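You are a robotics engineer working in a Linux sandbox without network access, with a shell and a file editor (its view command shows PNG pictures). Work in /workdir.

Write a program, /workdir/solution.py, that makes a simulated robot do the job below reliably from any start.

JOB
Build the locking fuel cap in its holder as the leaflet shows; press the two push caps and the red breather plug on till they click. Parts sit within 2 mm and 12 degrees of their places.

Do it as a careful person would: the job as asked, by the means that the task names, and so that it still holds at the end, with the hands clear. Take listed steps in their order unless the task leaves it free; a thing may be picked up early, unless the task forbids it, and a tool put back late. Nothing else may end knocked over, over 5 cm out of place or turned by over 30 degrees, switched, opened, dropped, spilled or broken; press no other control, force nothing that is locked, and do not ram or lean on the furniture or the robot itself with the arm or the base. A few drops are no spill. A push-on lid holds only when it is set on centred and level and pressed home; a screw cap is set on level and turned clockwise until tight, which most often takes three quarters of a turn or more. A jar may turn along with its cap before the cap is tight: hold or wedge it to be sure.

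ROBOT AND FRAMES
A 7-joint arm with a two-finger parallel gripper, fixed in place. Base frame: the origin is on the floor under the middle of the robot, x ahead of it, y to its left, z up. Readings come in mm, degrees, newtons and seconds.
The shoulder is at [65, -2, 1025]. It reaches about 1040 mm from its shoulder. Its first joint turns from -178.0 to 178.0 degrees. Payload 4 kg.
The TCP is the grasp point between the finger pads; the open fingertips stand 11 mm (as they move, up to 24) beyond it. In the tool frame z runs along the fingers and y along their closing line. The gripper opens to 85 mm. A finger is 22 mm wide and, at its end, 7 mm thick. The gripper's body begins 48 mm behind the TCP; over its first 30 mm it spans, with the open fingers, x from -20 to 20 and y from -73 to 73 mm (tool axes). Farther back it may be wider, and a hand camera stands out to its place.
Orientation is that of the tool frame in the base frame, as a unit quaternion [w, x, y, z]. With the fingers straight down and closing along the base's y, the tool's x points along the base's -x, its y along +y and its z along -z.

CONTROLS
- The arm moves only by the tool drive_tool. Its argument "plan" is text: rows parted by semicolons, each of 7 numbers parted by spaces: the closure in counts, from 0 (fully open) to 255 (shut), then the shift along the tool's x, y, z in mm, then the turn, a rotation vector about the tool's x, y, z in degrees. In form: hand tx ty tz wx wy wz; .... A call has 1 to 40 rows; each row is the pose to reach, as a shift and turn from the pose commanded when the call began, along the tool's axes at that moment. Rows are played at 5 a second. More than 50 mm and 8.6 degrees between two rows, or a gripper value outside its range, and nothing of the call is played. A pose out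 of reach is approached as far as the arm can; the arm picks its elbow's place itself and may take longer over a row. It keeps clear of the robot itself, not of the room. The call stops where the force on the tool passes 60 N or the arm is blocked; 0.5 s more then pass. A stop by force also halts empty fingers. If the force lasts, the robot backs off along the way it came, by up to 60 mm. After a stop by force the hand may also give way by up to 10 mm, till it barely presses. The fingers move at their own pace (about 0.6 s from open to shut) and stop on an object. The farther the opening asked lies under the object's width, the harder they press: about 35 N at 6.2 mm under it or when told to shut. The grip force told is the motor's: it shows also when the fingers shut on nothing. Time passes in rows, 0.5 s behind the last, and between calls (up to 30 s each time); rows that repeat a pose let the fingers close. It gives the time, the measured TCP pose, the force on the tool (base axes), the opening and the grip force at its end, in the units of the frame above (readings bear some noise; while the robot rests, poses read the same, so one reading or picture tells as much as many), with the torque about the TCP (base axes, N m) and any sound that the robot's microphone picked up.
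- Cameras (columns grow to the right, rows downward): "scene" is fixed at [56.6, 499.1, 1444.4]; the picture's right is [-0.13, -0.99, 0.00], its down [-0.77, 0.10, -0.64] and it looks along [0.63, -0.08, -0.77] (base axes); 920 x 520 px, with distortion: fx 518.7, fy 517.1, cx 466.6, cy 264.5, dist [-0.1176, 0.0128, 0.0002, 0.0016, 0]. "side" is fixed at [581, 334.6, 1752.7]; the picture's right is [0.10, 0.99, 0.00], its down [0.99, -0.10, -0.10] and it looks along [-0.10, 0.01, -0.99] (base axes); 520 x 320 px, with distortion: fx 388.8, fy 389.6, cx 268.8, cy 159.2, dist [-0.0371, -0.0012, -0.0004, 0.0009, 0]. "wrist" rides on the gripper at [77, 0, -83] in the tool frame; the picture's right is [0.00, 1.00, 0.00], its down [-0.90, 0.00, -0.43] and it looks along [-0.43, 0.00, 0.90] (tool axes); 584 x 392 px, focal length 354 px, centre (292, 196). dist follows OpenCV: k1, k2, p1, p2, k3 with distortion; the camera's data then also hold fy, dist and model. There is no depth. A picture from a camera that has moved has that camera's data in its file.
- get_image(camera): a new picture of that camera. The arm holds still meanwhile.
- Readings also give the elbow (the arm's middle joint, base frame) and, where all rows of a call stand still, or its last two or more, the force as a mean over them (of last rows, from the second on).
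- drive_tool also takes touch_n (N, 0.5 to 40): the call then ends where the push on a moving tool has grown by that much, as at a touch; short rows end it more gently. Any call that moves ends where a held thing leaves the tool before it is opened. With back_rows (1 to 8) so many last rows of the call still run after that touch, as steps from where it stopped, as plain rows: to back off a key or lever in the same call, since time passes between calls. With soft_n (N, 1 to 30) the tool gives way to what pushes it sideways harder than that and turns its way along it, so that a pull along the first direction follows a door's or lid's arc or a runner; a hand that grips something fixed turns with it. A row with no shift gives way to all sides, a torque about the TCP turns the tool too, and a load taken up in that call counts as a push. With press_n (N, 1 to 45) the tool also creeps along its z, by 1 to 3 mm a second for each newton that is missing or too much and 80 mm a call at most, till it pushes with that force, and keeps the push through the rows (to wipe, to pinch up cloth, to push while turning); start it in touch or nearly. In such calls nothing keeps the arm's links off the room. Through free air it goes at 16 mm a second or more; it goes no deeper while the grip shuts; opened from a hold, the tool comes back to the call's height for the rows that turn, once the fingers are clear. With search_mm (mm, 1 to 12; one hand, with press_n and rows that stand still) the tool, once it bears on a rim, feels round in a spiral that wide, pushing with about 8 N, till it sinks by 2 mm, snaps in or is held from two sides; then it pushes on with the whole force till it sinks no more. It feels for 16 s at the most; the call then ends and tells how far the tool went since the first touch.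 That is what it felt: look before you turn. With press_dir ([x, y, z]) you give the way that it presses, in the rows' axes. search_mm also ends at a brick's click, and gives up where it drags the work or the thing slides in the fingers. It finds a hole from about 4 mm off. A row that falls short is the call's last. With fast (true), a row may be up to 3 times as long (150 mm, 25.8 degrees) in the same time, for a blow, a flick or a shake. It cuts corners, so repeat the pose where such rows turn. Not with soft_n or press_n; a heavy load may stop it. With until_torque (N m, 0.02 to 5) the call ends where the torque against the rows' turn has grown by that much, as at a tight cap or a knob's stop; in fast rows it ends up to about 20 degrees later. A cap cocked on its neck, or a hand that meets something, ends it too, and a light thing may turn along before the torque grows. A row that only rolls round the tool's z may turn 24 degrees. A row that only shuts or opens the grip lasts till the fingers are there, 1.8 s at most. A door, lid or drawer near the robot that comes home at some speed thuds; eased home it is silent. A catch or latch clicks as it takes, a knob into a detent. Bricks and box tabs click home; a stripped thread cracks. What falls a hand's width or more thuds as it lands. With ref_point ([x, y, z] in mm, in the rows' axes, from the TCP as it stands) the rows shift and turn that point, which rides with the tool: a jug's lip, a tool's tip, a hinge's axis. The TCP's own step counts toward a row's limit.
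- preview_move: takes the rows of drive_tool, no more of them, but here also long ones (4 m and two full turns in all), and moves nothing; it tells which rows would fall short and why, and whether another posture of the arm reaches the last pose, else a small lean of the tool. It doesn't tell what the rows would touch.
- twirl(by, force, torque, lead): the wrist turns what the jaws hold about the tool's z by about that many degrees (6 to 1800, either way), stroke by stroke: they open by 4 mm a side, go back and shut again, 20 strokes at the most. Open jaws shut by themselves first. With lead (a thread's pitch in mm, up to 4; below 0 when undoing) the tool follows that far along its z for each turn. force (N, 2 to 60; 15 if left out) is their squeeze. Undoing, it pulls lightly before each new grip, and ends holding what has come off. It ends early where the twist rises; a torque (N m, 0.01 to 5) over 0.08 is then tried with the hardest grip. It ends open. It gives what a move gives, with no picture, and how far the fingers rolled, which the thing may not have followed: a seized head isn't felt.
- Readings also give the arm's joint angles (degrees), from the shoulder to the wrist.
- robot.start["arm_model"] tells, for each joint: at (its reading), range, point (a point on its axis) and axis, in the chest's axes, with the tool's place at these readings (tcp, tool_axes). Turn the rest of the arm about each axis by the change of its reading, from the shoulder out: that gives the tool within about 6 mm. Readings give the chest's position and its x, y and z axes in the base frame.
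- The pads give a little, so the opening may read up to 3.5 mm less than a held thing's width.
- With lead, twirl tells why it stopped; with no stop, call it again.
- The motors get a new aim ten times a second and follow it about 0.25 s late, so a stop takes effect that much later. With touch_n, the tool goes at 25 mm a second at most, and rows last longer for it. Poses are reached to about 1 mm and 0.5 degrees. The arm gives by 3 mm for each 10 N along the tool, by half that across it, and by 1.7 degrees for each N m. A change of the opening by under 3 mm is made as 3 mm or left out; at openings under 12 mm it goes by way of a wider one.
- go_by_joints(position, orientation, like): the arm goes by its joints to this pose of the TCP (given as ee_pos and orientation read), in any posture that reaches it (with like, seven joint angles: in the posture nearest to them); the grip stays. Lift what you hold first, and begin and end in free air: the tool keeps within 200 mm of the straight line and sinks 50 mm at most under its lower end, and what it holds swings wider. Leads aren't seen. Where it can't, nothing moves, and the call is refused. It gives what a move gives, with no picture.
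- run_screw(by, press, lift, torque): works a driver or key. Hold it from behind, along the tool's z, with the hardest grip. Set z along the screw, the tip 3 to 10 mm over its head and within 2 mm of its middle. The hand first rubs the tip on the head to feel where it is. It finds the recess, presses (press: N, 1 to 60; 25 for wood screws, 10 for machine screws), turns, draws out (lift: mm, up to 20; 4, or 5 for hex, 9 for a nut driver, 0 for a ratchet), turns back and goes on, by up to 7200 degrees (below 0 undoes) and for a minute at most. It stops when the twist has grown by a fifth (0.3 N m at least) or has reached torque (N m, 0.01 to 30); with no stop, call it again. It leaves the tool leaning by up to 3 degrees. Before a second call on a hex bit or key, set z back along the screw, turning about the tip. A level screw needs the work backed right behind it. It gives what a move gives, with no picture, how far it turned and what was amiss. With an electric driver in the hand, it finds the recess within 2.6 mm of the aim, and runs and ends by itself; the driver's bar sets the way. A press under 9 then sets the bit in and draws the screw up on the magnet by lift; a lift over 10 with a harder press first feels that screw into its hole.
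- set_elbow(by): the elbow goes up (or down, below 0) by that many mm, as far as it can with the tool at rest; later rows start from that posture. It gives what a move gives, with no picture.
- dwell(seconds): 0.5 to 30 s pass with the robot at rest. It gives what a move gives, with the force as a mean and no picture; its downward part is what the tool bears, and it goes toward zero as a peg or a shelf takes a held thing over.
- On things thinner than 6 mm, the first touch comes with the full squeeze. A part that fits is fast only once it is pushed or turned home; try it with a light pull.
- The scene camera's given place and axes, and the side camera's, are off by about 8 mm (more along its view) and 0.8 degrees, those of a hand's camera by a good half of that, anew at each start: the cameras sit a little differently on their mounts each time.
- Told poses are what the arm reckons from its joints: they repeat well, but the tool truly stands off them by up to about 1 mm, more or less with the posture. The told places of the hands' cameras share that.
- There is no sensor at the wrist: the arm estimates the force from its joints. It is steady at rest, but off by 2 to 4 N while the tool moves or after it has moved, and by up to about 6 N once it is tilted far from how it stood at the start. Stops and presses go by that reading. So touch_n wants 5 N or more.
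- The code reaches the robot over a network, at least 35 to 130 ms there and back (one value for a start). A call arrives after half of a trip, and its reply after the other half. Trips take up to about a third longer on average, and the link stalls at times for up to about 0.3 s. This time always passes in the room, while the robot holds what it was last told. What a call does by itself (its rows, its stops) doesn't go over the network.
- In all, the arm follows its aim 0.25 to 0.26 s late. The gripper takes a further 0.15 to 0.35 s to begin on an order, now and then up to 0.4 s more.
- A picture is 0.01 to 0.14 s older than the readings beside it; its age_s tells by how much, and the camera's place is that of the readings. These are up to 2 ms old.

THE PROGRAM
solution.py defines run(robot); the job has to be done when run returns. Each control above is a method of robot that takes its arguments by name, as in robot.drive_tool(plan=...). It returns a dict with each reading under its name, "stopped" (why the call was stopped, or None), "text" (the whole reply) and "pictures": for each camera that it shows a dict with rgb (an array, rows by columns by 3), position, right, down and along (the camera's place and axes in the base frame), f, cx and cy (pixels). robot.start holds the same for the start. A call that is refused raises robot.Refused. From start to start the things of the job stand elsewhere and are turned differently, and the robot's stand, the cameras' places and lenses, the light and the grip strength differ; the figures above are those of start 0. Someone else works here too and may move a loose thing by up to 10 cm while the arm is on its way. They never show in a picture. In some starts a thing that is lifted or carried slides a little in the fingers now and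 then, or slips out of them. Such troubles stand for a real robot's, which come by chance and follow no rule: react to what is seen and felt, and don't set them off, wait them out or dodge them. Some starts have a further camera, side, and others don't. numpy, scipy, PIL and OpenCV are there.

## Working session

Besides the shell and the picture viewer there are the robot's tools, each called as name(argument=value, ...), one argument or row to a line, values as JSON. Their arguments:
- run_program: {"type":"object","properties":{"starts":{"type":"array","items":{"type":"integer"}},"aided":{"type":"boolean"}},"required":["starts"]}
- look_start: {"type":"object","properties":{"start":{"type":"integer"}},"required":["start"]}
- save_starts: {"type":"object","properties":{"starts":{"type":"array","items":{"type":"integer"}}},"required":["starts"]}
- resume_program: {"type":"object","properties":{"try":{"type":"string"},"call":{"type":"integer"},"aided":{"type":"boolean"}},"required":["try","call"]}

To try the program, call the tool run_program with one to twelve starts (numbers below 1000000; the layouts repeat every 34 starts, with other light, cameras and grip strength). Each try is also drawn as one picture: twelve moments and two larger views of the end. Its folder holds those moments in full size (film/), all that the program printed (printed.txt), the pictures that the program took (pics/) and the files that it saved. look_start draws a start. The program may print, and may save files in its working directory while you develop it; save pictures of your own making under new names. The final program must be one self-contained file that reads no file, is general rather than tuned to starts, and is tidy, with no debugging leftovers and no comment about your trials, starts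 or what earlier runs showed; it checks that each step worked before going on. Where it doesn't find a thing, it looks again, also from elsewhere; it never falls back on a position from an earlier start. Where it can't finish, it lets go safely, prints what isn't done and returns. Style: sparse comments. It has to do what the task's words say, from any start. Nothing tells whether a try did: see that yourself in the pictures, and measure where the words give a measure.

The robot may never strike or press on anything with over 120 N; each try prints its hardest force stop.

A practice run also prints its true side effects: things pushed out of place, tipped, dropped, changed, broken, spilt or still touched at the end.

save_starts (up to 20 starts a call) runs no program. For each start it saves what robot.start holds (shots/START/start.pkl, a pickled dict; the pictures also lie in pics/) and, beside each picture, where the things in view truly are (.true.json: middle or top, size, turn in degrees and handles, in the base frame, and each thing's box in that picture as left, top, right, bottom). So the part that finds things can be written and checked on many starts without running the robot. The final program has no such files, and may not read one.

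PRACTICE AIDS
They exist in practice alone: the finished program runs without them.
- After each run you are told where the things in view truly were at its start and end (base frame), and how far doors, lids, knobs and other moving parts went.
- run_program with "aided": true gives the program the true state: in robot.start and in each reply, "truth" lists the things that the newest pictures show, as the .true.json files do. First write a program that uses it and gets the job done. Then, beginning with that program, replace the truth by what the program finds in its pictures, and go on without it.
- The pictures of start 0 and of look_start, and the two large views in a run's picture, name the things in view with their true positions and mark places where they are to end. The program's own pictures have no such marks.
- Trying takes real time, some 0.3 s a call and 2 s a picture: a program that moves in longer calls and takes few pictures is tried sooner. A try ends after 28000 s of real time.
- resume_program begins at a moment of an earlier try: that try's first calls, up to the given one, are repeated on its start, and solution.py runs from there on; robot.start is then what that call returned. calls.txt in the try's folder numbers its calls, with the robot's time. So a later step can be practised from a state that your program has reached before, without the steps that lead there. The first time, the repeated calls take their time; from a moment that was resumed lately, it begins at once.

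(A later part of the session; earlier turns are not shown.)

```bash
cd /workdir && cat src/g_*.py src/h_*.py
```

```text
class Part:
    def __init__(self, kind, T, score=0.0):
        self.kind, self.T, self.score = kind, T, score

    @property
    def middle(self):
        return apply(self.T, self.kind.middle)

    @property
    def points(self):
        return apply(self.T, self.kind.hull)

    @property
    def tilt(self):
        return angle_between(self.T[:3, 2], Z)


class Block:
    """An obstacle: the upright convex prism round some points."""

    def __init__(self, points, T=np.eye(4)):
        points = apply(T, points)
        self.ways = apply(spin(Z, yaw_of(T)), circle(1, 0, 24))[:, :2].T
        self.reach, self.top = (points[:, :2] @ self.ways).max(0), points[:, 2].max()
        self.centre = points[:, :2].mean(0)
        self.radius = 1.01 * norm(points[:, :2] - self.centre).max()

    def rise(self, points, margin):
        near = (points[:, :2] @ self.ways - self.reach).max(1) < margin
        return (self.top - points[near, 2]).max(initial=-np.inf)


class Chart:
    """The views' colours laid out on a level plane round the holder."""
    CELL, CELLS = 3.0, 400

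    def __init__(self, views, scene, height):
        steps = (np.arange(self.CELLS) - self.CELLS // 2) * self.CELL
        self.points = np.dstack([*np.meshgrid(steps, steps), np.full((self.CELLS,) * 2, height)]) + scene.holder[:3, 3]
        self.tones, nearest = np.full(self.points.shape, np.nan), np.full(self.points.shape[:2], np.inf)
        for view in views:
            seen, tones = view.tones(self.points)
            on_bench = norm(tones[:, :2] - scene.bench_tint) < 0.08
            if on_bench.any():
                distance = norm(self.points[seen] - view.eye)
                tones = tones - np.r_[scene.white, np.median(tones[on_bench, 2])]
                self.tones[seen] = np.where((distance < nearest[seen])[:, None], tones, self.tones[seen])
                nearest[seen] = np.minimum(distance, nearest[seen])

    def match(self, mask, stamp, yaws):
        """The pose at which a stamp, a function of x and y, agrees best with the mask."""
        signs = np.where(np.isnan(self.tones[..., 0]), 0, mask * 2 - 1).astype(np.float32)
        y, x = np.mgrid[-78:79, -78:79] * self.CELL
        found = []
        for yaw in yaws:
            c, s = np.cos(np.radians(yaw)), np.sin(np.radians(yaw))
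            kernel = stamp(c * x + s * y, c * y - s * x)
            kernel = np.where(kernel > 0, 0.5 / (kernel > 0).sum(), 0.5 * kernel / (kernel < 0).sum())
            _, score, _, (col, row) = cv2.minMaxLoc(cv2.filter2D(signs, -1, kernel, borderType=cv2.BORDER_CONSTANT))
            found.append((score, pose(self.points[row, col], Z * yaw)))
        return max(found, key=lambda item: item[0])


def board_stamp(x, y):
    out = np.maximum(abs(x), abs(y)) - 95
    return np.where(abs(out) < 18, -np.sign(out), 0)


def leaflet_stamp(x, y):
    out = np.maximum(-x, abs(y) - 210)
    return np.where((out < 15) & (x < 15), -np.sign(out), 0)


class Scene:
    """What stands on the bench."""

    def __init__(self, holder, views):
        self.holder, self.bench = holder, holder[2, 3]
        self.white, self.bench_tint = (np.median(np.vstack([view.tones(apply(holder, ring))[1] for view in views]), 0)[:2]
                                       for ring in (circle(42, 16.7, 40), circle(90, 0, 40)))
        self.leaflet, self.outline, self.furniture, self.loose, self.decoys = None, None, [], [], []
        self.flats = [(holder, (61, 45), PLATE_TOP)]
        self.shell, self.assembly = holder @ shift(z=PLATE_TOP), [(SHELL, np.eye(4))]

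    @property
    def built(self):
        return [(HOLDER, self.holder)] + [(shape, self.shell @ T) for shape, T in self.assembly]

    def screens(self, part):
        """What may hide some of this part."""
        near = [other for other in self.loose if other is not part and norm(other.middle - part.middle) < 80]
        boards = [(BOARD, T) for T, _, _ in self.flats[1:] if abs(apply(inv(T), part.middle)[:2]).max() < 130]
        work = self.built if norm(part.middle - self.shell[:3, 3]) < 110 else []
        return [(other.kind.shape, other.T) for other in near] + boards + work

    def find_furniture(self, views):
        """The bench's outline, the leaflet and the boards."""
        chart = Chart(views, self, 0)
        tint, light = chart.tones[..., :2], chart.tones[..., 2]
        bare = (norm(tint + self.white - self.bench_tint) < 0.07) & (abs(light) < 0.4)
        bare = cv2.morphologyEx(bare.astype(np.uint8), cv2.MORPH_OPEN, np.ones((9, 9))) > 0
        self.outline = cv2.convexHull(chart.points[bare][:, :2].astype(np.float32))
        away = round(heading(self.holder[:3, 3]))
        score, T = chart.match((norm(tint) < 0.09) & (light > 0.05), leaflet_stamp, range(away - 90, away + 90))
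        self.leaflet = T if score > 0.3 else None
        chart = Chart(views, self, BOARD_TOP)
        wood, self.flats = norm(chart.tones[..., :2] - WOOD) < 0.13, self.flats[:1]
        for _ in range(2):
            score, T = chart.match(wood, board_stamp, np.arange(0, 90, 1.5))
            if score > 0.4:
                T, _ = fit(views, BOARD, moved(T, -BOARD_TOP * Z), (2, 2, 0.01, 0.01, 0.01, 1))
                self.flats.append((T, (95, 95), BOARD_TOP))
                wood &= abs(apply(inv(T), chart.points)[..., :2]).max(-1) > 100
        self.furniture = [Block(BOARD.lumps[0], T) for T, _, _ in self.flats[1:]]
        for z in range(0, 265, 24) if self.leaflet is not None else ():
            self.furniture.append(Block([(x, y, z + 24) for x in (z * 139 / 265, 190) for y in (-225, 225)], self.leaflet))

    def obstacles(self, but=None):
        """A function that tells how far points must rise to pass, by a margin, all things but this part."""
        blocks = self.furniture + [Block(lump, T) for shape, T in self.built for lump in shape.lumps]
        blocks += [Block(part.kind.hull, part.T) for part in self.loose if part is not but]
        centres, radii, tops = (np.array(values) for values in zip(*((b.centre, b.radius, b.top) for b in blocks)))

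        def rise(points, margin):
            near = cdist(centres, points[:, :2]) < radii[:, None] + margin
            bounds, most = tops - np.where(near, points[:, 2], np.inf).min(1), self.bench - points[:, 2].min()
            for k in np.argsort(-bounds):
                if bounds[k] <= most:
                    break
                most = max(most, blocks[k].rise(points, margin))
            return most
        return rise

    def note(self, part):
        """Lists a loose part, and the pedestal if it lies on one."""
        self.loose.append(part)
        if part.kind.large and part.tilt < 3 and abs(part.T[2, 3] - self.bench - PEDESTAL_TOP) < 1:
            tiers = [(15, 0)] if part.kind.radius < 22 else [(25.4, 0), (21, 2.5)]
            self.furniture += [Block(circle(r, top, 24), part.T) for r, top in tiers]

    def inside(self, at):
        """How far this place lies from the bench's edge."""
        return cv2.pointPolygonTest(self.outline, (float(at[0]), float(at[1])), True)

    def ground(self, at):
        """The height of the flat top at this place."""
        return self.bench + max([top * (abs(apply(inv(T), at)[:2]) < half).all() for T, half, top in self.flats])

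    def levels(self, at, kind):
        """The heights at which a part might rest at about this place."""
        if kind.large and any(norm(abs(apply(inv(T), at)[:2]) - 50) < 14 for T, _, _ in self.flats[1:]):
            return [self.bench + PEDESTAL_TOP]
        return sorted({self.ground(at + step) for step in circle(11, 0, 8)})

    def has_room(self, kind, T, share):
        """Whether at most this share of the part would be inside the work or the bench."""
        points = apply(T, np.vstack([kind.hull[::4], kind.core])) + 1.2 * Z
        work = self.built if norm((T - self.shell)[:3, 3]) < 70 else []
        return np.any([points[:, 2] < self.bench, *(shape.holds(apply(inv(P), points)) for shape, P in work)], 0).mean() <= share

    def likeness(self, views, kind, T):
        """How well the colour at this pose suits the kind, from 0 to 1; 0 where there is no room for it."""
        found = []
        for view in views if self.has_room(kind, T, 0.12) else ():
            inner = view.tones(apply(T, kind.core))[1]
            outer = view.tones(apply(T, kind.middle) + circle(kind.radius + 7, 0))[1]
            if len(inner) > 7 and len(outer) > 3:
                found.append(kind.likeness(np.median(inner, 0) - np.r_[self.white, np.median(outer[:, 2])]))
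        return np.mean(found) if found else 0.0

    def has_colour(self, view, kind, at):
        """Whether anything close to this point has the kind's colour."""
        disc = np.vstack([circle(r, kind.core[0, 2]) for r in norm(kind.core[0, :2]) + np.arange(-3, 4, 1.5)])
        inner, outer = view.tones(at + disc)[1], view.tones(at + circle(kind.radius + 9, 0))[1]
        return len(outer) > 3 and (kind.likeness(inner - np.r_[self.white, np.median(outer[:, 2])]) > 0.5).sum() > 6

    def recognise(self, views, kind, at, radius, others=(), tries=8, enough=1.0):
        """The resting pose near this point on a flat top that suits the views best."""
        best = Part(kind, pose(at))
        for poses in kind.resting_poses(at):
            for suits, T in search(views[0], kind.shape, poses, radius, others)[:tries]:
                twin = any(shape is kind.shape and norm((P - T)[:3, 3]) < 8 for shape, P in others)
                if suits > 0.15 and not twin and self.likeness(views, kind, T) > 0.2:
                    T, agreement = fit(views, kind.shape, T, (2, 2, 0.01, 0.01, 0.01, 6 if poses[1:] else 0.01), others)
                    best = max(best, Part(kind, T, agreement * self.likeness(views, kind, T)), key=lambda part: part.score)
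            if best.score > enough:
                break
        return best

    def seeds(self, views, large):
        """Places where the views from straight above show a round or a small thing."""
        found, screens = [], [(LEAFLET, self.leaflet)] if self.leaflet is not None else []
        bolts = apply(self.holder, np.c_[BOLTS, np.full(4, PLATE_TOP)])
        for view in views:
            scale = view.f / (view.eye[2] - self.bench - 15)
            if large:
                pixels = peaks(np.max([roundness(view, [r * scale]) for r in (20.6, 21.5, 22.5)], 0), 20 * scale, 0.5)
            else:
                pixels = peaks(busyness(view, 6 * scale), 14 * scale, 0.27)
            for pixel in pixels:
                at = view.at_height(pixel, self.ground(view.at_height(pixel, self.bench + 15)) + 8)
                plain = norm(view.project(bolts) - pixel).min() > 7 * scale and 48 < norm(at - self.holder[:3, 3]) < 540
                if plain and self.inside(at) > 12 and view.shows(at + circle(8, 0), screens).all():
                    found.append((norm(at - view.eye), at))
        places = []
        for _, at in sorted(found, key=lambda item: item[0]):
            if all(norm(at - other) > 8 for other in places):
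                places.append(at)
        return places

    def find_parts(self, views, wanted):
        """Adds the wanted kinds of parts, one for each entry, as far as the views show them. Gives the rest."""
        wanted, seeds = list(wanted), {large: self.seeds(views, large) for large in (True, False)}
        for kinds in ((PLATE, GASKET, SPRING, BODY, COVER), (PLUG, LATCH, CAM, CAP), (BARREL,)):
            found = []
            for at in seeds[kinds[0].large]:
                near = sorted((view for view in views if view.shows(at + circle(12, 0)).all()),
                              key=lambda view: norm(view.eye - at))[:2]
                for z in self.levels(at, kinds[0]) if near and not self.taken(at, 4) else ():
                    place = near[0].at_height(near[0].project(at), z + 8) - 8 * Z
                    found += [self.recognise(near, kind, place, 8, tries=2, enough=0.55) for kind in kinds
                              if kind in wanted and self.has_colour(near[0], kind, place)]
            for part in sorted(found, key=lambda part: -self.credit(part)):
                if self.credit(part) > 0.15 and part.kind in wanted and not self.taken(part.middle, part.kind.radius - 2):
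                    wanted.remove(part.kind)
                    self.loose.append(part)
        return wanted

    def credit(self, part):
        """A find's score, lessened at a board's corner and where a close look showed nothing before."""
        corners = np.vstack([apply(T, np.c_[CORNERS * half, np.full(4, top)]) for T, half, top in self.flats])
        doubts = sum(kind is part.kind and norm((at - part.middle)[:2]) < 12 for kind, at in self.decoys)
        return part.score * 0.4 ** doubts * (0.6 if norm((corners - part.middle)[:, :2]).min() < 11 else 1)

    def taken(self, at, radius, but=None):
        return any(norm((part.middle - at)[:2]) < part.kind.radius + radius for part in self.loose if part is not but)

    def examine(self, views, part):
        """The part as two close views show it: on a flat top in any attitude, or leaning on something."""
        kind, others = part.kind, self.screens(part)
        levels = {*self.levels(part.middle, kind), *(self.ground(part.middle + step) for step in circle(20, 0, 8))}
        best = max((self.recognise(views, kind, np.r_[part.middle[:2], z], 18, others) for z in levels),
                   key=lambda found: found.score)
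        if best.score > 0.8 or best.score < 0.1:
            return best
        leaning = self.hunt(views, kind, best.middle, 12, 10, others)
        turned = angle_between(leaning.T[:3, 2], best.T[:3, 2])
        apart = turned > 4 or abs(leaning.middle[2] - best.middle[2]) > 1.5
        return leaning if apart and leaning.score > best.score + 0.07 else best

    def examine_seat(self, views, kind, seat, depth):
        """The part as it shows on its way into this seat."""
        self.measure_shell(views, [(kind.shape, self.shell @ seat)])
        slack = (1, 1, 1.5, 2, 2, 3 if kind.period else 0.01)
        poses = [shift(z=z) for z in np.arange(0, depth + 2, 3)]
        poses += [pose(5 * Z, 10 * way) for way in circle(1, 0, 8) if kind in RINGS]
        fits = [fit(views, kind.shape, self.shell @ seat @ T, slack, self.built) for T in poses]
        T, agreement = max(fits, key=lambda item: item[1] - 0.005 * item[0][2, 3])
        return Part(kind, T, agreement * (kind.mark is None or self.colour_share(views, T, *kind.mark) > 0.15))

    def colour_share(self, views, T, points, tint):
        """The share of these points of a part that show this tint."""
        tints = np.vstack([view.tones(apply(T, points))[1][:, :2] for view in views]) - self.white
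        return (tints @ tint > 0.45 * tint @ tint).sum() / max(len(tints), 1)

    def over_shell(self, at):
        return norm((at - self.shell[:3, 3])[:2]) < 46

    def hunt(self, views, kind, at, radius, height, others):
        """The part within radius of this point and height of its level, where it may be tipped any way."""
        rng, centre, best = np.random.default_rng(0), shift(*kind.middle), []
        focused = [view.focused(kind, self.white, others) for view in views]
        places = at + Z * rng.uniform(-height, height, (200 + 10 * int(radius), 1))
        for spread, fresh in ((0, 30), (14, 15), (9, 8), (6, 0), (4, 0)):
            poses = best + [T @ centre @ pose(turn=rng.normal(0, spread, 3)) @ spin(Z, yaw) @ inv(centre)
                            for T in best for yaw in np.r_[np.zeros(7), rng.uniform(0, 360, 3)]]
            poses += [kind.random_pose(place, rng) for place in places]
            best = [T for T in search_twice(focused, kind.shape, poses, radius) if self.has_room(kind, T, 0.25)][:10]
            radius, places = 5, [apply(T, kind.middle) for T in best] * fresh
        found = [Part(kind, pose(at))]
        for T in best:
            T, _ = fit(views, kind.shape, T, (2, 2, 2, 5, 5, 5 if kind.period else 0.01), others, T[:3, :3])
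            first, second = (max(view.agreement(view.edges(kind.shape, T, others), T), 0) for view in views)
            found.append(Part(kind, T, np.sqrt(first * second) * self.likeness(views, kind, T)))
        return max(found, key=lambda part: part.score)

    def measure_shell(self, views, others=()):
        """Sets the views right on the holder, then measures the shell, which has some play in it."""
        for view in views:
            T, _ = fit([view], HOLDER, self.holder, (0.7, 0.7, 0.2, 0.05, 0.05, 0.2), [*self.built[1:], *others])
            view.cam, view.tool = (self.holder @ inv(T) @ P for P in (view.cam, view.tool))
        group = Group(self.assembly)
        seen = [(view, view.edges(group, self.shell, others)) for view in views]
        turned = max((self.shell @ spin(Z, turn) for turn in range(-20, 21, 2)),
                     key=lambda T: sum(view.agreement(lines, T) for view, lines in seen))
        fits = [fit(views, group, T, (0.5, 0.5, 0.01, 0.01, 0.01, 2), others) for T in (self.shell, turned)]
        self.shell = fits[int(fits[1][1] > fits[0][1] + 0.01)][0]

    def shell_in(self, view, others):
        """Where the shell is by this view alone."""
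        whole = Group([(shape, inv(self.shell) @ T) for shape, T in self.built])
        return fit([view], whole, self.shell, (0.7, 0.7, 0.2, 0.01, 0.01, 0.2), others)


class Trouble(Exception):
    """Something didn't go as planned, and may be tried again."""


class Failure(Exception):
    """The job can't go on."""


def fingertips_at(yaw, tilt, along, width):
    """The tool pose that puts the fingertips' edge, that far along it, on the origin."""
    return spin(Z, yaw) @ DOWN @ spin(Y, tilt) @ shift(-along, 0, -fingertip(width))


class Grasp:
    """The tool's pose T on a part whose pose is frame. The part is put down upright, or else turned by swing."""

    def __init__(self, kind, frame, T, grip, cost, swing=None):
        self.kind, self.frame, self.T, self.grip, self.cost, self.swing = kind, frame, T, grip, cost, swing
        self.width, self.give, self.opening = grip.width, grip.high - grip.low, OPEN

    @property
    def held(self):
        return inv(self.T) @ self.frame


def standing_grasps(part, grips, offsets=(0,)):
    """Grasps on a part that stands or leans. A tilted hand takes it near the fingertips' lower corner."""
    for grip in grips:
        turns = [0] if part.kind.period else range(0, 360 if grip.offset else 180, 15)
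        frames = [part.T @ spin(Z, turn) for turn in turns]
        ways = [(tilt, np.clip(-tilt / 2, -6, 6)) for tilt in grip.tilts if tilt] + [(0, along) for along in offsets]
        for frame, yaw, (tilt, along) in itertools.product(frames, grip.yaws, ways):
            T = frame @ pose((grip.offset, 0, grip.low), Y * grip.roll) @ fingertips_at(yaw, tilt, along, grip.width)
            cost = (abs(tilt) or abs(along) * 2) + abs(wrap(yaw - grip.yaws[0], 180)) / 10
            yield Grasp(part.kind, frame, T, grip, cost + grip.roll)


def righting_grasps(part):
    """Grasps for a swing that stands a lying part up, lays an upturned one down, or tips a large one over."""
    kind, ground, finals = part.kind, part.points[:, 2].min(), (70, 65)
    if part.tilt < 135:
        at = np.r_[apply(part.T, np.minimum(kind.middle, 10))[:2], max(ground + 2.5, part.middle[2] - 6)]
        ways = itertools.product([heading(part.T[:3, 2]) + 180], [-5.5], (-15, -10, -5, 0))
    elif kind.large:
        at, finals = np.r_[part.middle[:2], ground + 9], (76, 72)
        ways = itertools.product(range(0, 360, 15), [3], [-40])
    else:
        at = np.r_[part.middle[:2], ground + 4]
        ways = itertools.product([heading(part.T[:3, 0]) + 180] if kind.period else range(0, 360, 15), [-3.5], (-20, -10, 0))
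    for (yaw, along, tilt), final in itertools.product(ways, finals):
        width = np.ptp(part.points @ apply(spin(Z, yaw), Y))
        T = moved(fingertips_at(yaw, tilt, along, width), at)
        yield Grasp(kind, part.T, T, Grip(width, 0, 2.5), 90 - final + tilt, final - tilt)


def shifting_grasps(part):
    """Grasps that only carry a part away from what hems it in. Taken askew, it turns in the fingers."""
    kind, axes, points = part.kind, part.T[:3, :3], part.points
    waist = kind.hull[norm(kind.hull[:, :2]) > kind.radius - 0.3, 2]
    heights = waist.min() + np.ptp(waist) * np.array([0.5] if kind.large else [0.5, 0.25, 0.75])
    first = heading(axes[:, 0 if abs(axes[2, 2]) > 0.9 else 2])
    for yaw, roll in itertools.product(first + np.arange(0, 360, 15), (0, -12, 12, -25, 25)):
        frame = spin(Z, yaw) @ spin(X, roll)
        span, (x, y, z) = points @ frame[:3, 1], abs(frame[:3, 1] @ axes)
        skew = np.degrees(np.arccos(min(max(y if kind is LATCH else np.hypot(x, y), z * (not kind.large)), 1)))
        if kind.large and skew > 13:
            continue
        grip = Grip(np.ptp(span), 0, 2, least=None if kind.large else min(kind.height, 2 * kind.radius))
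        for height in heights[:3 if z < 0.35 else 1]:
            at = apply(part.T, (kind.middle[0], 0, height))
            at += frame[:3, 1] * (span.min() + grip.width / 2 - at @ frame[:3, 1])
            for tilt, along in itertools.product((0, -15, 15, -30, 30, -45, 45), (0, -5, 5, -8, 8, -10, 10)):
                T = placed(frame, at) @ fingertips_at(0, tilt, along, grip.width) @ shift(z=4)
                cost = skew + abs(roll) + abs(tilt) / 3 + along ** 2 * (0.3 + skew / 60) + abs(height - heights[0])
                yield Grasp(kind, part.T, T, grip, cost, 0)


class Hand:
    """Plans free poses and ways for the hand among the things on the bench."""

    def __init__(self, arm, eye, scene):
        self.arm, self.eye, self.scene, self.failed = arm, eye, scene, []

    def awkwardness(self, T):
        spare, bend, roll = self.arm.posture(T)
        return abs(roll - self.arm.posture(self.arm.aim)[2]) / 60 + abs(roll) / 40 + abs(bend - 70) / 15 + 100 / max(spare, 5)

    def travel(self, goal, load=np.zeros((0, 3))):
        """Goes to the pose over all things, with the points of a load in the tool's frame."""
        arm, rise, routes = self.arm, self.scene.obstacles(), []
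        points, direct = np.vstack([hand_points(arm.width), load]), [arm.aim] + arm.line(arm.aim, goal, 40)
        floor = self.scene.bench + (20 if len(load) else 46)
        for inward in (0, 30, 70, 120, 200):
            bulge = inward * np.sqrt(abs(np.sin(np.linspace(0, np.pi, len(direct)))))
            rows = [moved(T, -arm.outward(T[:3, 3]) * by) for T, by in zip(direct, bulge)]
            needs = [max(rise(p, 15) + 8, floor - p[:, 2].min(), 0) for p in (apply(T, points) for T in rows)]
            rows = [moved(T, Z * max(needs[max(k - 1, 0):k + 2])) for k, T in enumerate(rows)]
            routes.append((sum(not arm.reaches(T, 3) for T in rows) * 100 + max(needs) + inward / 5, rows))
        if not arm.follow(min(routes, key=lambda route: route[0])[1] + [goal]):
            raise Trouble(arm.mishap)

    def look_twice(self, at):
        """Two close views of this point: from above, then more from another side."""
        self.arm.grip(OPEN)
        rise, points, options, views = self.scene.obstacles(), hand_points(OPEN), [], []
        for lean, tilt, yaw in itertools.product((0, 15, 30, 45), (0, -20), range(0, 360, 30)):
            for distance in (155, 185, 230):
                T = self.eye.viewpoint(at, distance, yaw, tilt, np.cross(self.arm.outward(at), Z) * lean)
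                if self.arm.reaches(T, 15) and rise(apply(T, points), 12) < -12:
                    options.append((T, (T @ self.eye.mount)[:3, 2], distance / 5 + lean / 10))
                    break
        for steep in (25, 45):
            def cost(option):
                T, way, base = option
                apart = min([angle_between(way, view.cam[:3, 2]) for view in views] + [45])
                return base + abs(angle_between(way, -Z) - steep) / 2 - apart + self.awkwardness(T)
            if not options:
                raise Trouble("there is no free place to look from")
            self.travel(min(options, key=cost)[0])
            views.append(self.eye.look())
        return views

    def feasible(self, part, grasps):
        """Those of the grasps that are in reach and free, raised and opened to suit, the easiest first."""
        rise, found = self.scene.obstacles(but=part), []
        for grasp in sorted(grasps, key=lambda grasp: grasp.cost):
            if sum(other.cost < grasp.cost for other in found) >= 8:
                break
            if not (self.arm.reaches(grasp.T) and self.arm.reaches(moved(grasp.T, 50 * Z), 4)):
                continue
            options = []
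            for risk, gap, margin in ((45, 4, 0.5), (30, 6, 1), (12, 10, 2), (3, 14, 3), (0, 14, 7)):
                gap = min(gap, grasp.grip.gap)
                points = np.vstack([hand_points(grasp.width), hand_points(grasp.width + gap)])
                lift = max(rise(apply(grasp.T, points), margin) + grasp.grip.air, 0)
                if lift > grasp.give:
                    break
                options.append((risk + 20 * lift / grasp.give, lift, gap))
            if options:
                cost, lift, gap = min(options)
                grasp.T, grasp.opening, grasp.give = moved(grasp.T, Z * lift), grasp.width + gap, grasp.give - lift
                failures = sum(norm((T - grasp.T)[:3, 3]) < 10 and abs(T[:3, 1] @ grasp.T[:3, 1]) > 0.9 for T in self.failed)
                grasp.cost += cost + self.awkwardness(grasp.T) + 25 * failures
                found.append(grasp)
        return sorted(found, key=lambda grasp: grasp.cost)

    def seat_for(self, grasp, seats):
        """The easiest of these equal seats, in the shell's frame, for a part held so; None if there is none."""
        rise, points, found = self.scene.obstacles(), hand_points(grasp.width + 5), []
        for seat in seats:
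            T = self.scene.shell @ seat @ inv(grasp.held)
            above = moved(T, 60 * Z)
            if self.arm.reaches(T) and self.arm.reaches(above) and rise(apply(above, points), 8) < 5:
                found.append((self.awkwardness(T), seat))
        return min(found, key=lambda item: item[0], default=(0, None))[1]

    def landing(self, grasp, part=None):
        """A free tool pose that puts the part down on the bare bench; None if there is none."""
        scene, kind = self.scene, grasp.kind
        attitude = inv(grasp.held) if grasp.swing is None else grasp.T @ spin(Y, grasp.swing)
        rise, points = scene.obstacles(but=part), np.vstack([hand_points(grasp.width + gap) for gap in (0, grasp.grip.gap)])
        spots = [np.r_[self.arm.base[:2] + way[:2] * out, scene.bench] for way in circle(1, 0, 150) for out in range(420, 670, 20)]
        spots = [at for at in spots if scene.inside(at) > kind.radius + 40 and rise(at[None], kind.radius + 35) <= 0]
        for at in sorted(spots, key=lambda at: norm(at - self.arm.now[:3, 3]) + abs(norm((at - self.arm.base)[:2]) - 550))[:60]:
            found = []
            for yaw in range(0, 360, 15):
                T = moved(kind.grounded(spin(Z, yaw) @ attitude @ grasp.held), at) @ inv(grasp.held)
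                lift = max(rise(apply(T, points), 12), 0)
                if lift < (9 if kind.large else 3) and self.arm.reaches(T, 30) and self.arm.reaches(moved(T, 70 * Z)):
                    found.append(moved(T, Z * lift))
            if found:
                return min(found, key=self.awkwardness)
        return None
```

```bash
cd /workdir && cat src/i_*.py; cat dbg.py; cat x9.py; cat mk.sh mx.sh
```

```text
class Job:
    def __init__(self, robot):
        self.arm = Arm(robot)
        self.eye = Eye(self.arm)
        self.scene = self.hand = self.grasp = None
        self.todo, self.play, self.presses = list(STEPS), {}, 0

    def overhead(self, azimuth, out=585):
        """A view straight down on the bench at this bearing and distance from the shoulder."""
        at = self.arm.base + apply(spin(Z, azimuth), (out, 0, 105))
        T = self.eye.viewpoint(at, 0, azimuth - 90, angle_between(self.eye.mount[:3, 2], Z))
        if self.hand:
            self.hand.travel(T)
        elif not self.arm.follow([T]):
            raise Trouble(self.arm.mishap)
        return self.eye.look()

    def find_holder(self):
        arm = self.arm
        first = np.clip(heading(arm.now[:3, 3] - arm.base), -90, 90)
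        arm.grip(OPEN)
        arm.follow([moved(arm.aim, Z * max(arm.base[2] + 35 - arm.aim[2, 3], 0))])
        arm.unwind(first)
        for offset in (0, 17):
            bearings = [b for b in first + offset + 34 * np.arange(-6, 7) if abs(b) <= 95]
            for azimuth in sorted(bearings, key=lambda b: abs(b - first) + abs(b) / 4):
                holder, score = spot_holder(self.overhead(azimuth))
                if score > 0.5:
                    return holder
        raise Trouble("the holder wasn't found")

    def set_up(self):
        """Finds the holder, calibrates the camera on it and charts the bench."""
        arm, eye, holder = self.arm, self.eye, self.find_holder()
        azimuth = heading(holder[:3, 3] - arm.base)
        side = 1 if heading(arm.now[:3, 3] - arm.base) < azimuth else -1
        survey = [self.overhead(azimuth + 17 * k * side) for k in range(-2, 3)]
        sightings = []

        def sight(view, *doubt):
            T, score = sight_holder(view, holder, *doubt)
            if score > 0.5:
                sightings.append((view, inv(view.cam) @ T))
            return eye.calibrate(sightings, holder) if sightings else holder

        def chart():
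            for view in survey:
                view.cam = view.told @ eye.fault
            self.scene = Scene(holder, survey)
            self.scene.find_furniture(survey)
            self.hand = Hand(arm, eye, self.scene)

        for k in (2, 1, 3):
            holder = sight(survey[k], 24, 4, 20)
        chart()
        for distance, yaw, tilt in ((200, -66, 10), (155, -46, 0), (170, -126, 0), (160, -206, 0), (300, -226, 10)):
            T = eye.viewpoint(holder[:3, 3] + 20 * Z, distance, azimuth + yaw, tilt)
            if arm.reaches(T) and self.scene.obstacles()(apply(T, hand_points(OPEN)), 20) < 0:
                self.hand.travel(T)
                holder = sight(eye.look(), 16, 2, 16)
        if len(sightings) < 4:
            raise Trouble("the camera couldn't be calibrated on the holder")
        views = [view for view, _ in sightings]
        holder = eye.calibrate(sightings, holder, eye.sight_fingertips(views))
        chart()
        self.scene.measure_shell(views[-4:])
        self.scene.find_parts(survey, [step.kind for step in STEPS])

    def search_for(self, kind, near, effort):
        """Looks from above for a part that isn't where it was: nearby at first, then all over the bench."""
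        centre = heading((self.scene.holder[:3, 3] if effort else near) - self.arm.base)
        steps = np.arange(-2, 3) * 17 + 8 * (effort % 2) if effort else (-8, 8)
        self.arm.grip(OPEN)
        views = [self.overhead(centre + step * (1 + effort // 3 / 3), (600, 610, 520)[effort % 3]) for step in steps]
        wanted = [step.kind for step in self.todo]
        for part in self.scene.loose:
            wanted.remove(part.kind)
        self.scene.find_parts(views, [k for k in wanted if effort or k is kind])

    def locate(self, step):
        """The part that was last handled for this step, or another of its kind, measured from close by."""
        scene, kind, near = self.scene, step.kind, self.arm.now[:3, 3]
        for effort in range(7):
            known = [part for part in scene.loose if part.kind is kind]
            if effort == 2 and not known:
                known = [Part(kind, scene.shell @ step.seats[0])]
                scene.loose += known
            if known:
                near, found = known[-1].middle, self.inspect(step, known[-1])
                scene.loose.remove(known[-1])
                if found:
                    scene.note(found)
                    return found
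                scene.decoys.append((kind, near))
            if effort < 6:
                self.search_for(kind, near, effort)
        raise Failure("the %s wasn't found" % kind.name)

    def inspect(self, step, part):
        scene, kind = self.scene, step.kind
        if scene.over_shell(part.middle):
            views = self.hand.look_twice(apply(scene.shell, 25 * Z))
            found = scene.examine_seat(views, kind, self.seats(step)[0], step.depth)
            if found.score > kind.seated and (self.gap(step, found) < 1.8 or self.pressable(step, found)):
                return found
            found = scene.hunt(views, kind, apply(scene.shell, 24 * Z), 42 + kind.radius, 20, scene.screens(part))
            return found if found.score > 0.4 else None
        found = scene.examine(self.hand.look_twice(part.middle), part)
        return found if found.score > 0.36 and not scene.taken(found.middle, -2, but=part) else None

    def seats(self, step):
        """The step's seats, shifted by the play of the part that they rest on."""
        return [self.play.get(step.parent, np.eye(4)) @ seat for seat in step.seats]

    def gap(self, step, part, tilt=5):
        """How far the part stands above its seat; endless if it isn't square over it."""
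        miss = inv(self.scene.shell @ self.seats(step)[0]) @ part.T
        turned = abs(wrap(yaw_of(miss), part.kind.period)) if part.kind.period else 0
        square = norm(miss[:2, 3]) < 1.7 and part.tilt < (tilt if part.kind.large else 8) and turned < 9
        return miss[2, 3] if square else np.inf

    def pressable(self, step, part):
        """Whether a push from above can bring the part home."""
        if part.kind in RINGS:
            return self.gap(step, part, 20) < step.depth
        return step.proud and self.gap(step, part) < step.proud + 2.6

    def take(self, part, grasp):
        """Grips the part, checking its place on the way down, and lifts it."""
        arm, kind = self.arm, part.kind
        slack = (1.5, 1.5, 0.01, 0.01, 0.01, 3 if kind.period or 45 < part.tilt < 135 else 0.01)
        arm.grip(grasp.opening)
        self.hand.travel(moved(grasp.T, 28 * Z))
        for lowered in (False, True):
            view, others = self.eye.look(), self.scene.screens(part)
            starts = [grasp.frame] + [T for _, T in search(view, kind.shape, [grasp.frame], 2, others)]
            T, agreement = best_of(fit([view], kind.shape, T, slack, others) for T in starts)
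            if agreement < 0.25 or norm((T - grasp.frame)[:3, 3]) > 3.5:
                raise Trouble("the %s isn't where it was" % kind.name)
            grasp.T, grasp.frame = T @ inv(grasp.held), T
            if not lowered:
                arm.follow([placed(grasp.T, [*grasp.T[:2, 3], arm.aim[2, 3]])])
                arm.slide(grasp.T[:3, 3] - arm.aim[:3, 3], 5, touch_n=8)
                if arm.now[2, 3] - grasp.T[2, 3] > grasp.give + 1.2:
                    self.hand.failed.append(grasp.T)
                    raise Trouble("the fingers met something beside the %s" % kind.name)
        if norm((arm.now - grasp.T)[:2, 3]) > 1.2:
            arm.follow([grasp.T])
        arm.grip(grasp.grip.least - 9)
        if not grasp.grip.least - 5 < arm.width < grasp.width + 3:
            self.hand.failed.append(grasp.T)
            raise Trouble("the grip on the %s is wrong" % kind.name)
        across, grasp.width = arm.now[:3, 1], np.clip(arm.width, grasp.grip.least, grasp.width)
        grasp.T, grasp.frame = arm.now, moved(grasp.frame, across * (across @ (arm.now - grasp.T)[:3, 3]))
        self.grasp = grasp
        self.scene.loose.remove(part)
        if not arm.slide(28 * Z, 8):
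            raise Trouble("the %s didn't come up" % kind.name)

    def measure_load(self, view, fresh=False):
        """Updates how the part sits in the fingers, where it may have slid down or swung."""
        grasp, kind = self.grasp, self.grasp.kind
        prior, turn = view.tool @ grasp.held, 2 if kind.period else 0.01
        starts, tolerance = [prior], 1.5 if fresh else 1.0
        if fresh and kind.large:
            starts, tolerance = starts + [T for _, T in search(view, kind.shape, starts, 3)], 4
        T, agreement = best_of(fit([view], kind.shape, P, (1, 1, 0.01, 0.01, 0.01, turn), axes=prior[:3, :3]) for P in starts)
        if kind.shows_swing:
            pads = apply(view.tool, Z * (fingertip(grasp.width) - 2))
            slid = [pose(pads - Z * drop, view.tool[:3, 1] * swing) @ moved(T, -pads)
                    for swing in (-7, 0, 7) for drop in (0, 2)]
            loose, better = best_of(fit([view], kind.shape, P, (1, 0.5, 1.5, 0.01, 4, 0.01), axes=view.tool[:3, :3])
                                    for P in slid)
            if better > agreement + 0.07:
                T, agreement, tolerance = loose, better, 4
        if agreement < 0.22 or norm((T - prior)[:3, 3]) > tolerance:
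            raise Trouble("the %s has moved in the fingers" % kind.name)
        grasp.T, grasp.frame = view.tool, T

    @property
    def load(self):
        return apply(self.grasp.held, self.grasp.kind.hull)

    @property
    def holding(self):
        return self.arm.width > self.grasp.width - 5

    def let_go(self, gap):
        self.arm.slide(Z * max(self.arm.now[2, 3] - self.arm.aim[2, 3], 0))
        self.scene.loose.append(Part(self.grasp.kind, self.arm.now @ self.grasp.held))
        self.arm.grip(max(self.grasp.width, 8.5) + gap)
        self.grasp = None
        self.arm.slide(-8 * self.arm.aim[:3, 2], 4)
        self.arm.lift(32)

    def put_down(self):
        """Sets the held part on the bare bench."""
        landing = self.hand.landing(self.grasp)
        if landing is None:
            raise Failure("there is no room to put the %s down" % self.grasp.kind.name)
        self.hand.travel(moved(landing, 18 * Z), self.load)
        self.arm.slide(-19.5 * Z, 2.5, touch_n=7)
        self.let_go(self.grasp.grip.gap - 2)

    def relocate(self, part):
        """Moves the part to a free place within easy reach, turning it toward upright. False if it can't be had."""
        standing = standing_grasps(part, CARRYING_GRIPS[part.kind], (-7, 0, 7))
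        for grasps in (standing if part.tilt < (70 if part.kind.large else 45) else righting_grasps(part), shifting_grasps(part)):
            for grasp in self.hand.feasible(part, grasps)[:6]:
                if self.hand.landing(grasp, part) is not None:
                    self.take(part, grasp)
                    self.put_down()
                    return True
        return False

    def make_room(self, part):
        """Moves away a loose part that stands close to this one."""
        scene = self.scene
        for other in sorted(scene.loose, key=lambda other: norm(other.middle - part.middle)):
            if other is not part and norm(other.middle - part.middle) < part.kind.radius + other.kind.radius + 35:
                seen = scene.examine(self.hand.look_twice(other.middle), other)
                other.T = seen.T if seen.score > 0.36 else other.T
                if self.relocate(other):
                    scene.loose.sort(key=lambda loose: loose is part)
                    return
        raise Trouble("the hand can't get at the %s" % part.kind.name)

    def align(self, step, seat):
        """Hovers over the seat until picture and part agree; gives the tool's pose with the part seated."""
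        arm, scene, kind = self.arm, self.scene, step.kind
        shell, low = scene.shell, step.depth + 3.5
        for k, height in enumerate((max(50 - seat[2, 3], low), low, low, low)):
            hover = moved(shell @ seat @ inv(self.grasp.held), Z * height)
            if k == 0 and norm((hover - arm.aim)[:2, 3]) > 10:
                self.hand.travel(hover, self.load)
            elif not arm.follow([hover], 6):
                raise Trouble(arm.mishap)
            view = self.eye.look()
            self.measure_load(view)
            shell, agreement = scene.shell_in(view, [(kind.shape, self.grasp.frame)])
            if agreement < 0.35:
                raise Trouble("the shell doesn't show as it should")
            goal = shell @ seat @ inv(self.grasp.held)
            if k and norm((goal - hover)[:2, 3]) < 0.3:
                break
        arm.follow([moved(goal, Z * low)], 6)
        return goal

    def insert(self, step, seat):
        arm = self.arm
        for _ in range(3):
            goal = self.align(step, seat)
            lowest = apply(inv(self.scene.shell) @ goal, hand_points(self.grasp.width))[:, 2].min()
            drop = max(self.grasp.grip.floor - lowest, 0)
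            arm.slide(Z * (goal[2, 3] + (drop if drop > 1 else -1) - arm.aim[2, 3]), 1.2, touch_n=7)
            down = goal[2, 3] + max(drop, step.proud) + min(step.depth / 3.5, 1.5)
            for how in ({}, {"search_mm": 2}):
                if arm.now[2, 3] > down and self.holding:
                    arm.push(10, **how)
            if not self.holding:
                raise Trouble("the %s slipped out" % step.kind.name)
            if arm.now[2, 3] < down:
                return self.let_go(4 if step.kind is GASKET else 7)
            arm.slide(12 * Z, 4)
        raise Trouble("the %s doesn't go in" % step.kind.name)

    def press(self, step):
        """Presses a ring down with the open fingertips, or a cap or the plug with the shut ones."""
        arm, kind, seat = self.arm, step.kind, self.seats(step)[0]
        width = min(2 * kind.radius - 3, 47) if kind in RINGS else 0
        frame = self.scene.shell @ shift(*seat[:2, 3], seat[2, 3] + kind.height)
        for yaw in (0, 90) if kind in RINGS else (0,):
            poses = [frame @ fingertips_at(yaw + flip, 0, 0, width) for flip in (0, 180)]
            home = min(poses, key=lambda T: self.hand.awkwardness(T) + 100 * (not arm.reaches(T)))
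            arm.grip(width)
            self.hand.travel(moved(home, 9 * Z))
            arm.slide(-9 * Z, 2, touch_n=8)
            for force in (16, 23, 30, 37, 44, 45):
                arm.push(force)
                if arm.now[2, 3] - home[2, 3] < 0.4 if kind in RINGS else arm.clicks:
                    break
            arm.lift(45)

    def mount(self, step, part):
        """Takes the part to its seat, or first to a better place if the hand can't do that at once."""
        for grasp in self.hand.feasible(part, standing_grasps(part, step.grips)) if part.tilt < 45 else ():
            seat = self.hand.seat_for(grasp, self.seats(step))
            if seat is not None:
                self.take(part, grasp)
                self.measure_load(self.eye.look(), fresh=True)
                self.arm.clicks = self.presses = 0
                return self.insert(step, seat)
        if not self.relocate(part):
            self.make_room(part)

    def advance(self, step):
        """Looks at the step's part and does what it needs next. True once it is home."""
        part, scene = self.locate(step), self.scene
        gap = self.gap(step, part)
        if gap < 1.8 and (not step.proud or self.presses and (self.arm.clicks or self.presses > 1 or part.kind is GASKET)):
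            seat, T = step.seats[0], inv(scene.shell) @ part.T
            turn = wrap(yaw_of(T) - yaw_of(seat), 180)
            self.play[step.kind] = pose(np.r_[np.clip((T - seat)[:2, 3], -0.35, 0.35), 0], Z * np.clip(turn, -3, 3))
            scene.assembly.append((step.kind.shape, pose((*T[:2, 3], seat[2, 3]), Z * yaw_of(T))))
            scene.loose.remove(part)
            return True
        if self.pressable(step, part) and self.presses < 3:
            self.presses += 1
            self.press(step)
        else:
            self.mount(step, part)
        return False

    def recover(self):
        """Rises clear. What the fingers still hold is put down; what they lost is sought under them."""
        arm, grasp = self.arm, self.grasp
        if not grasp:
            arm.grip(max(arm.width, 9) + 4)
        arm.lift(30)
        if grasp:
            T = arm.now @ grasp.held
            if self.holding:
                return self.put_down()
            self.scene.loose.append(Part(grasp.kind, pose((*T[:2, 3], self.scene.ground(T[:3, 3])))))
            self.grasp = None

    def build(self):
        self.set_up()
        while self.todo:
            step, troubled, self.presses, self.arm.clicks = self.todo[0], False, 0, 0
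            for _ in range(24):
                try:
                    if troubled:
                        self.recover()
                    troubled = False
                    if self.advance(step):
                        break
                except Trouble as trouble:
                    print("Trying again, as %s." % trouble)
                    troubled = True
            else:
                raise Failure("the %s couldn't be fitted" % step.kind.name)
            self.todo.pop(0)
        self.arm.lift(60)

    def give_up(self):
        """Leaves nothing in the fingers and the hand clear of the work."""
        try:
            self.recover()
        except (Trouble, Failure):
            self.arm.slide(-300 * Z, 4, touch_n=7)
            self.let_go(12)
        self.arm.lift(60)


def run(robot):
    job = Job(robot)
    try:
        job.build()
        print("The fuel cap is built.")
    except (Trouble, Failure, robot.Refused) as trouble:
        print("Stopped, as %s. Not fitted: %s." % (trouble, ", ".join(step.kind.name for step in job.todo)))
        job.give_up()


import pickle as _pk, time as _tm, traceback as _tb
np.set_printoptions(suppress=True, precision=2, linewidth=200)
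_G = dict(n=0, truth=None, pic=None, log=[], ctx=[], t=0, job=None)
_NAME = {'fuel cap barrel':'barrel','seal spring':'spring','seal plate':'plate','rubber gasket':'gasket','latch body':'body','drive cam':'cam','brass latch':'latch','latch cover':'cover','push cap':'cap','breather plug':'plug','fuel cap shell':'shell'}
_SKIP = ('time_s','ee_pos','orientation','force','ft_torque','gripper_width','finger_force','joint angles','elbow','chest position','chest axes',"joints allow a turn about the tool's z of",'mean force','stops so far')
_F = []
def _p(*a):
    _F.append(' '.join(str(x) for x in ('%4d %5.0f' % (_G['n'], _G['t']), ' ' * len(_G['ctx'])) + a))
class _Spy:
    def __init__(s, r): s.r = r; s.start = r.start; s.Refused = r.Refused
    def __getattr__(s, k):
        def f(**a):
            _G['n'] += 1; out = getattr(s.r, k)(**a); _G['t'] = out.get('time_s', _G['t'])
            if k == 'get_image': _G['truth'] = out.get('truth'); _G['pic'] = out['pictures'][a['camera']]
            else:
                extra = [l[:130] for l in out['text'].split('\n') if l.split(':')[0] not in _SKIP and l.strip()]
                how = {q: v for q, v in a.items() if q not in ('plan', 'press_dir')}
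                if out['stopped'] or extra or (how and k == 'drive_tool'): _p('.', how if k == 'drive_tool' else k, 'z', out['ee_pos'][2], 'F', out['force'], 'w', out['gripper_width'], out['stopped'] or '', extra or '')
            return out
        return f
def _tr(kind, at):
    c = [t for t in _G['truth'] or [] if _NAME.get(t['name']) == kind]
    if not c: return ''
    t = min(c, key=lambda t: norm(np.array(t['centre']) - at))
    return 'TRUE d%s yaw %s tilt %s foot %s' % ((np.array(t['centre']) - at).round(1), t['yaw'], t['tilt'], t['foot_top_z'][0])
def _wrap(cls, name, before=None, after=None):
    f = getattr(cls, name)
    def g(*a, **k):
        if before: _p(name, before(*a, **k))
        _G['ctx'].append(name)
        try: out = f(*a, **k)
        except Trouble as e:
            if not getattr(e, 'told', 0): e.told = 1; _p('TROUBLE', e, 'pic', len(_G['log']) - 1)
            raise
        finally: _G['ctx'].pop()
        if after: _p(name, '->', after(out, *a, **k))
        return out
    setattr(cls, name, g)
_look = Eye.look
def _lk(s):
    v = _look(s); j = _G['job']; g = j and j.grasp; v.index = len(_G['log'])
    _G['log'].append(dict({k: x for k, x in _G['pic'].items() if k != 'rgb'}, jpg=cv2.imencode('.jpg', v.rgb, [1, 97, cv2.IMWRITE_JPEG_SAMPLING_FACTOR, cv2.IMWRITE_JPEG_SAMPLING_FACTOR_444])[1], tag='/'.join(_G['ctx']), kind=g.kind.name if g else j and j.todo and j.todo[0].kind.name, w=s.arm.width, cam=v.cam, tool=v.tool, truth=_G['truth'], n=_G['n'],
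        held=g.held if g else None, shell=j and j.scene and j.scene.shell, holder=j and j.scene and j.scene.holder, assembly=j and j.scene and [T for _, T in j.scene.assembly], white=j and j.scene and j.scene.white))
    return v
Eye.look = _lk
_fit = fit
def fit(views, shape, prior, *a, **k):
    T, q = _fit(views, shape, prior, *a, **k)
    if _G['ctx'] and _G['ctx'][-1] in ('take', 'measure_load', 'shell_in', 'check_seated') or _G['ctx'][-1:] == ['measure_shell'] and shape is not HOLDER:
        _G['fits'] = _G.get('fits', []) + [(q, prior, T)]
        if _G['ctx'][-1] != 'check_seated':
            _p(_G['ctx'][-1], 'fit pic', views[-1].index, 'q %.2f' % q, 'd', (inv(prior) @ T)[:3, 3], 'r', turn_of(inv(prior) @ T))
    return T, q
_ps = lambda p: '%s %.2f at %s yaw %.0f tilt %.0f %s' % (p.kind.name, p.score, p.T[:3, 3], yaw_of(p.T), p.tilt, _tr(p.kind.name, p.middle))
_wrap(Job, 'set_up', after=lambda o, j: 'holder %s yaw %.1f fault %s %s flats %d leaflet %s loose %s' % (j.scene.holder[:3, 3], yaw_of(j.scene.holder), j.eye.fault[:3, 3], turn_of(j.eye.fault), len(j.scene.flats), j.scene.leaflet is not None, [(p.kind.name, round(p.score, 2)) for p in j.scene.loose]))
_wrap(Job, 'advance', before=lambda j, s: '======== %d ' % (12 - len(j.todo)) + s.kind.name)
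_wrap(Job, 'search_for', before=lambda j, k, near, e: (k.name, e), after=lambda o, j, k, near, e: [_ps(p) for p in j.scene.loose if p.kind is k])
_wrap(Scene, 'hunt', after=lambda o, s, v, *a: _ps(o) + ' pic %d' % v[1].index)
_wrap(Scene, 'examine', after=lambda o, s, v, p: _ps(o) + ' pic %d' % v[1].index)
_wrap(Job, 'take', before=lambda j, p, g: 'tilt %.0f yaw %.0f open %.0f give %.1f cost %.0f swing %.0f posture %s' % (norm(yaw_and_lean(g.T)[1]), yaw_and_lean(g.T)[0], g.opening, g.give, g.cost, g.swing or 0, np.array(j.arm.posture(g.T))), after=lambda o, j, p, g: 'w %.1f f %.1f' % (j.arm.width, j.arm.reply['finger_force']))
_wrap(Job, 'measure_load'); _wrap(Scene, 'shell_in'); _wrap(Scene, 'measure_shell')
_wrap(Job, 'align', after=lambda o, j, s, seat: 'goal z %.1f now-goal %s' % (o[2, 3], (j.arm.now - o)[:2, 3]))
_wrap(Job, 'insert'); _wrap(Scene, 'examine_seat', after=lambda o, s, v, k, seat, d: '%.2f d %s tilt %.0f pic %d %s' % (o.score, (inv(s.shell @ seat) @ o.T)[:3, 3], o.tilt, v[1].index, _tr(k.name, apply(s.shell @ seat, k.middle)))); _wrap(Job, 'make_room', before=lambda j, p: ''); _wrap(Job, 'press', before=lambda j, s: 'home z %.1f' % (j.scene.shell[2, 3] + s.seats[0][2, 3] + s.kind.height + fingertip(47 if s.kind in RINGS else 0)))
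_wrap(Job, 'relocate', before=lambda j, p: ''); _wrap(Job, 'put_down', before=lambda j, *a: '', after=lambda o, j, *a: _ps(j.scene.loose[-1])); _wrap(Job, 'recover', before=lambda j: ''); _wrap(Job, 'locate')
_init = Job.__init__
def _in(j, r): _init(j, r); _G['job'] = j
Job.__init__ = _in
_run = run
def run(robot):
    try: _run(_Spy(robot))
    except Exception: _p(_tb.format_exc()); print(_tb.format_exc()[-600:])
    finally:
        _p('END'); open('log.txt', 'w').write('\n'.join(_F) + '\n'); _pk.dump(_G['log'], open('shots.pkl', 'wb'))
_play = Arm.play
def _pl(a, poses, **how):
    ok = _play(a, poses, **how)
    if ok and _G['ctx'][-1:] in (['align'], ['insert']): _p('lag', len(poses), (a.now - a.aim)[:3, 3], (a.now - poses[-1])[:3, 3])
    return ok
Arm.play = _pl

_play2 = Arm.play
_done = {}; _R = []
def _drop(a, poses, **how):
    j = _G['job']
    if not _R: _R.append(np.random.default_rng(int(abs(a.now[0, 3] * 10 + a.now[1, 3] * 1000)) + SEED))
    if j and j.grasp and _G['ctx'][-1:] == ['align']:
        far = norm((poses[-1] - a.aim)[:2, 3]) > 30
        mode = _done.setdefault(len(j.todo), _R[0].choice(['none', 'way', 'seat'], p=[1 - WAY - SEAT, WAY, SEAT]))
        if mode == ('way' if far else 'seat'):
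            _done[len(j.todo)] = 'none'
            k = int(_R[0].integers(0, len(poses))); poses = (poses + [poses[-1]] * 4)[:k + 3]
            if not far: poses = [moved(a.aim, np.r_[_R[0].normal(0, 1.2, 2), 0])] * 5; k = 2
            rows = [inv(a.aim) @ T for T in poses]
            wide = int(max(255 - 3 * (j.grasp.width + 14), 0))
            plan = ";".join("%d %.2f %.2f %.2f %.3f %.3f %.3f" % (a.closure if n < k else wide, *T[:3, 3], *turn_of(T)) for n, T in enumerate(rows))
            a.read(a.robot.drive_tool(plan=plan)); a.aim = a.now; _play2(a, [moved(a.aim, 8 * Z)] * 2); a.reply['stopped'] = 'left the tool'; _p('DROP')
            return False
    return _play2(a, poses, **how)
Arm.play = _drop
#!/bin/bash
cd /workdir; if [ "$1" = final ]; then cat src/*.py > solution.py; else cat src/*.py dbg.py > solution.py; fi; python -c "exec(open('/workdir/solution.py').read())" && wc -l solution.py
cd /workdir; cat src/*.py dbg.py x9.py > solution.py; echo "SEED, WAY, SEAT = $1, $2, $3" >> solution.py; sed -i 's/print("Trying again, as %s." % trouble)/pass/' solution.py
```

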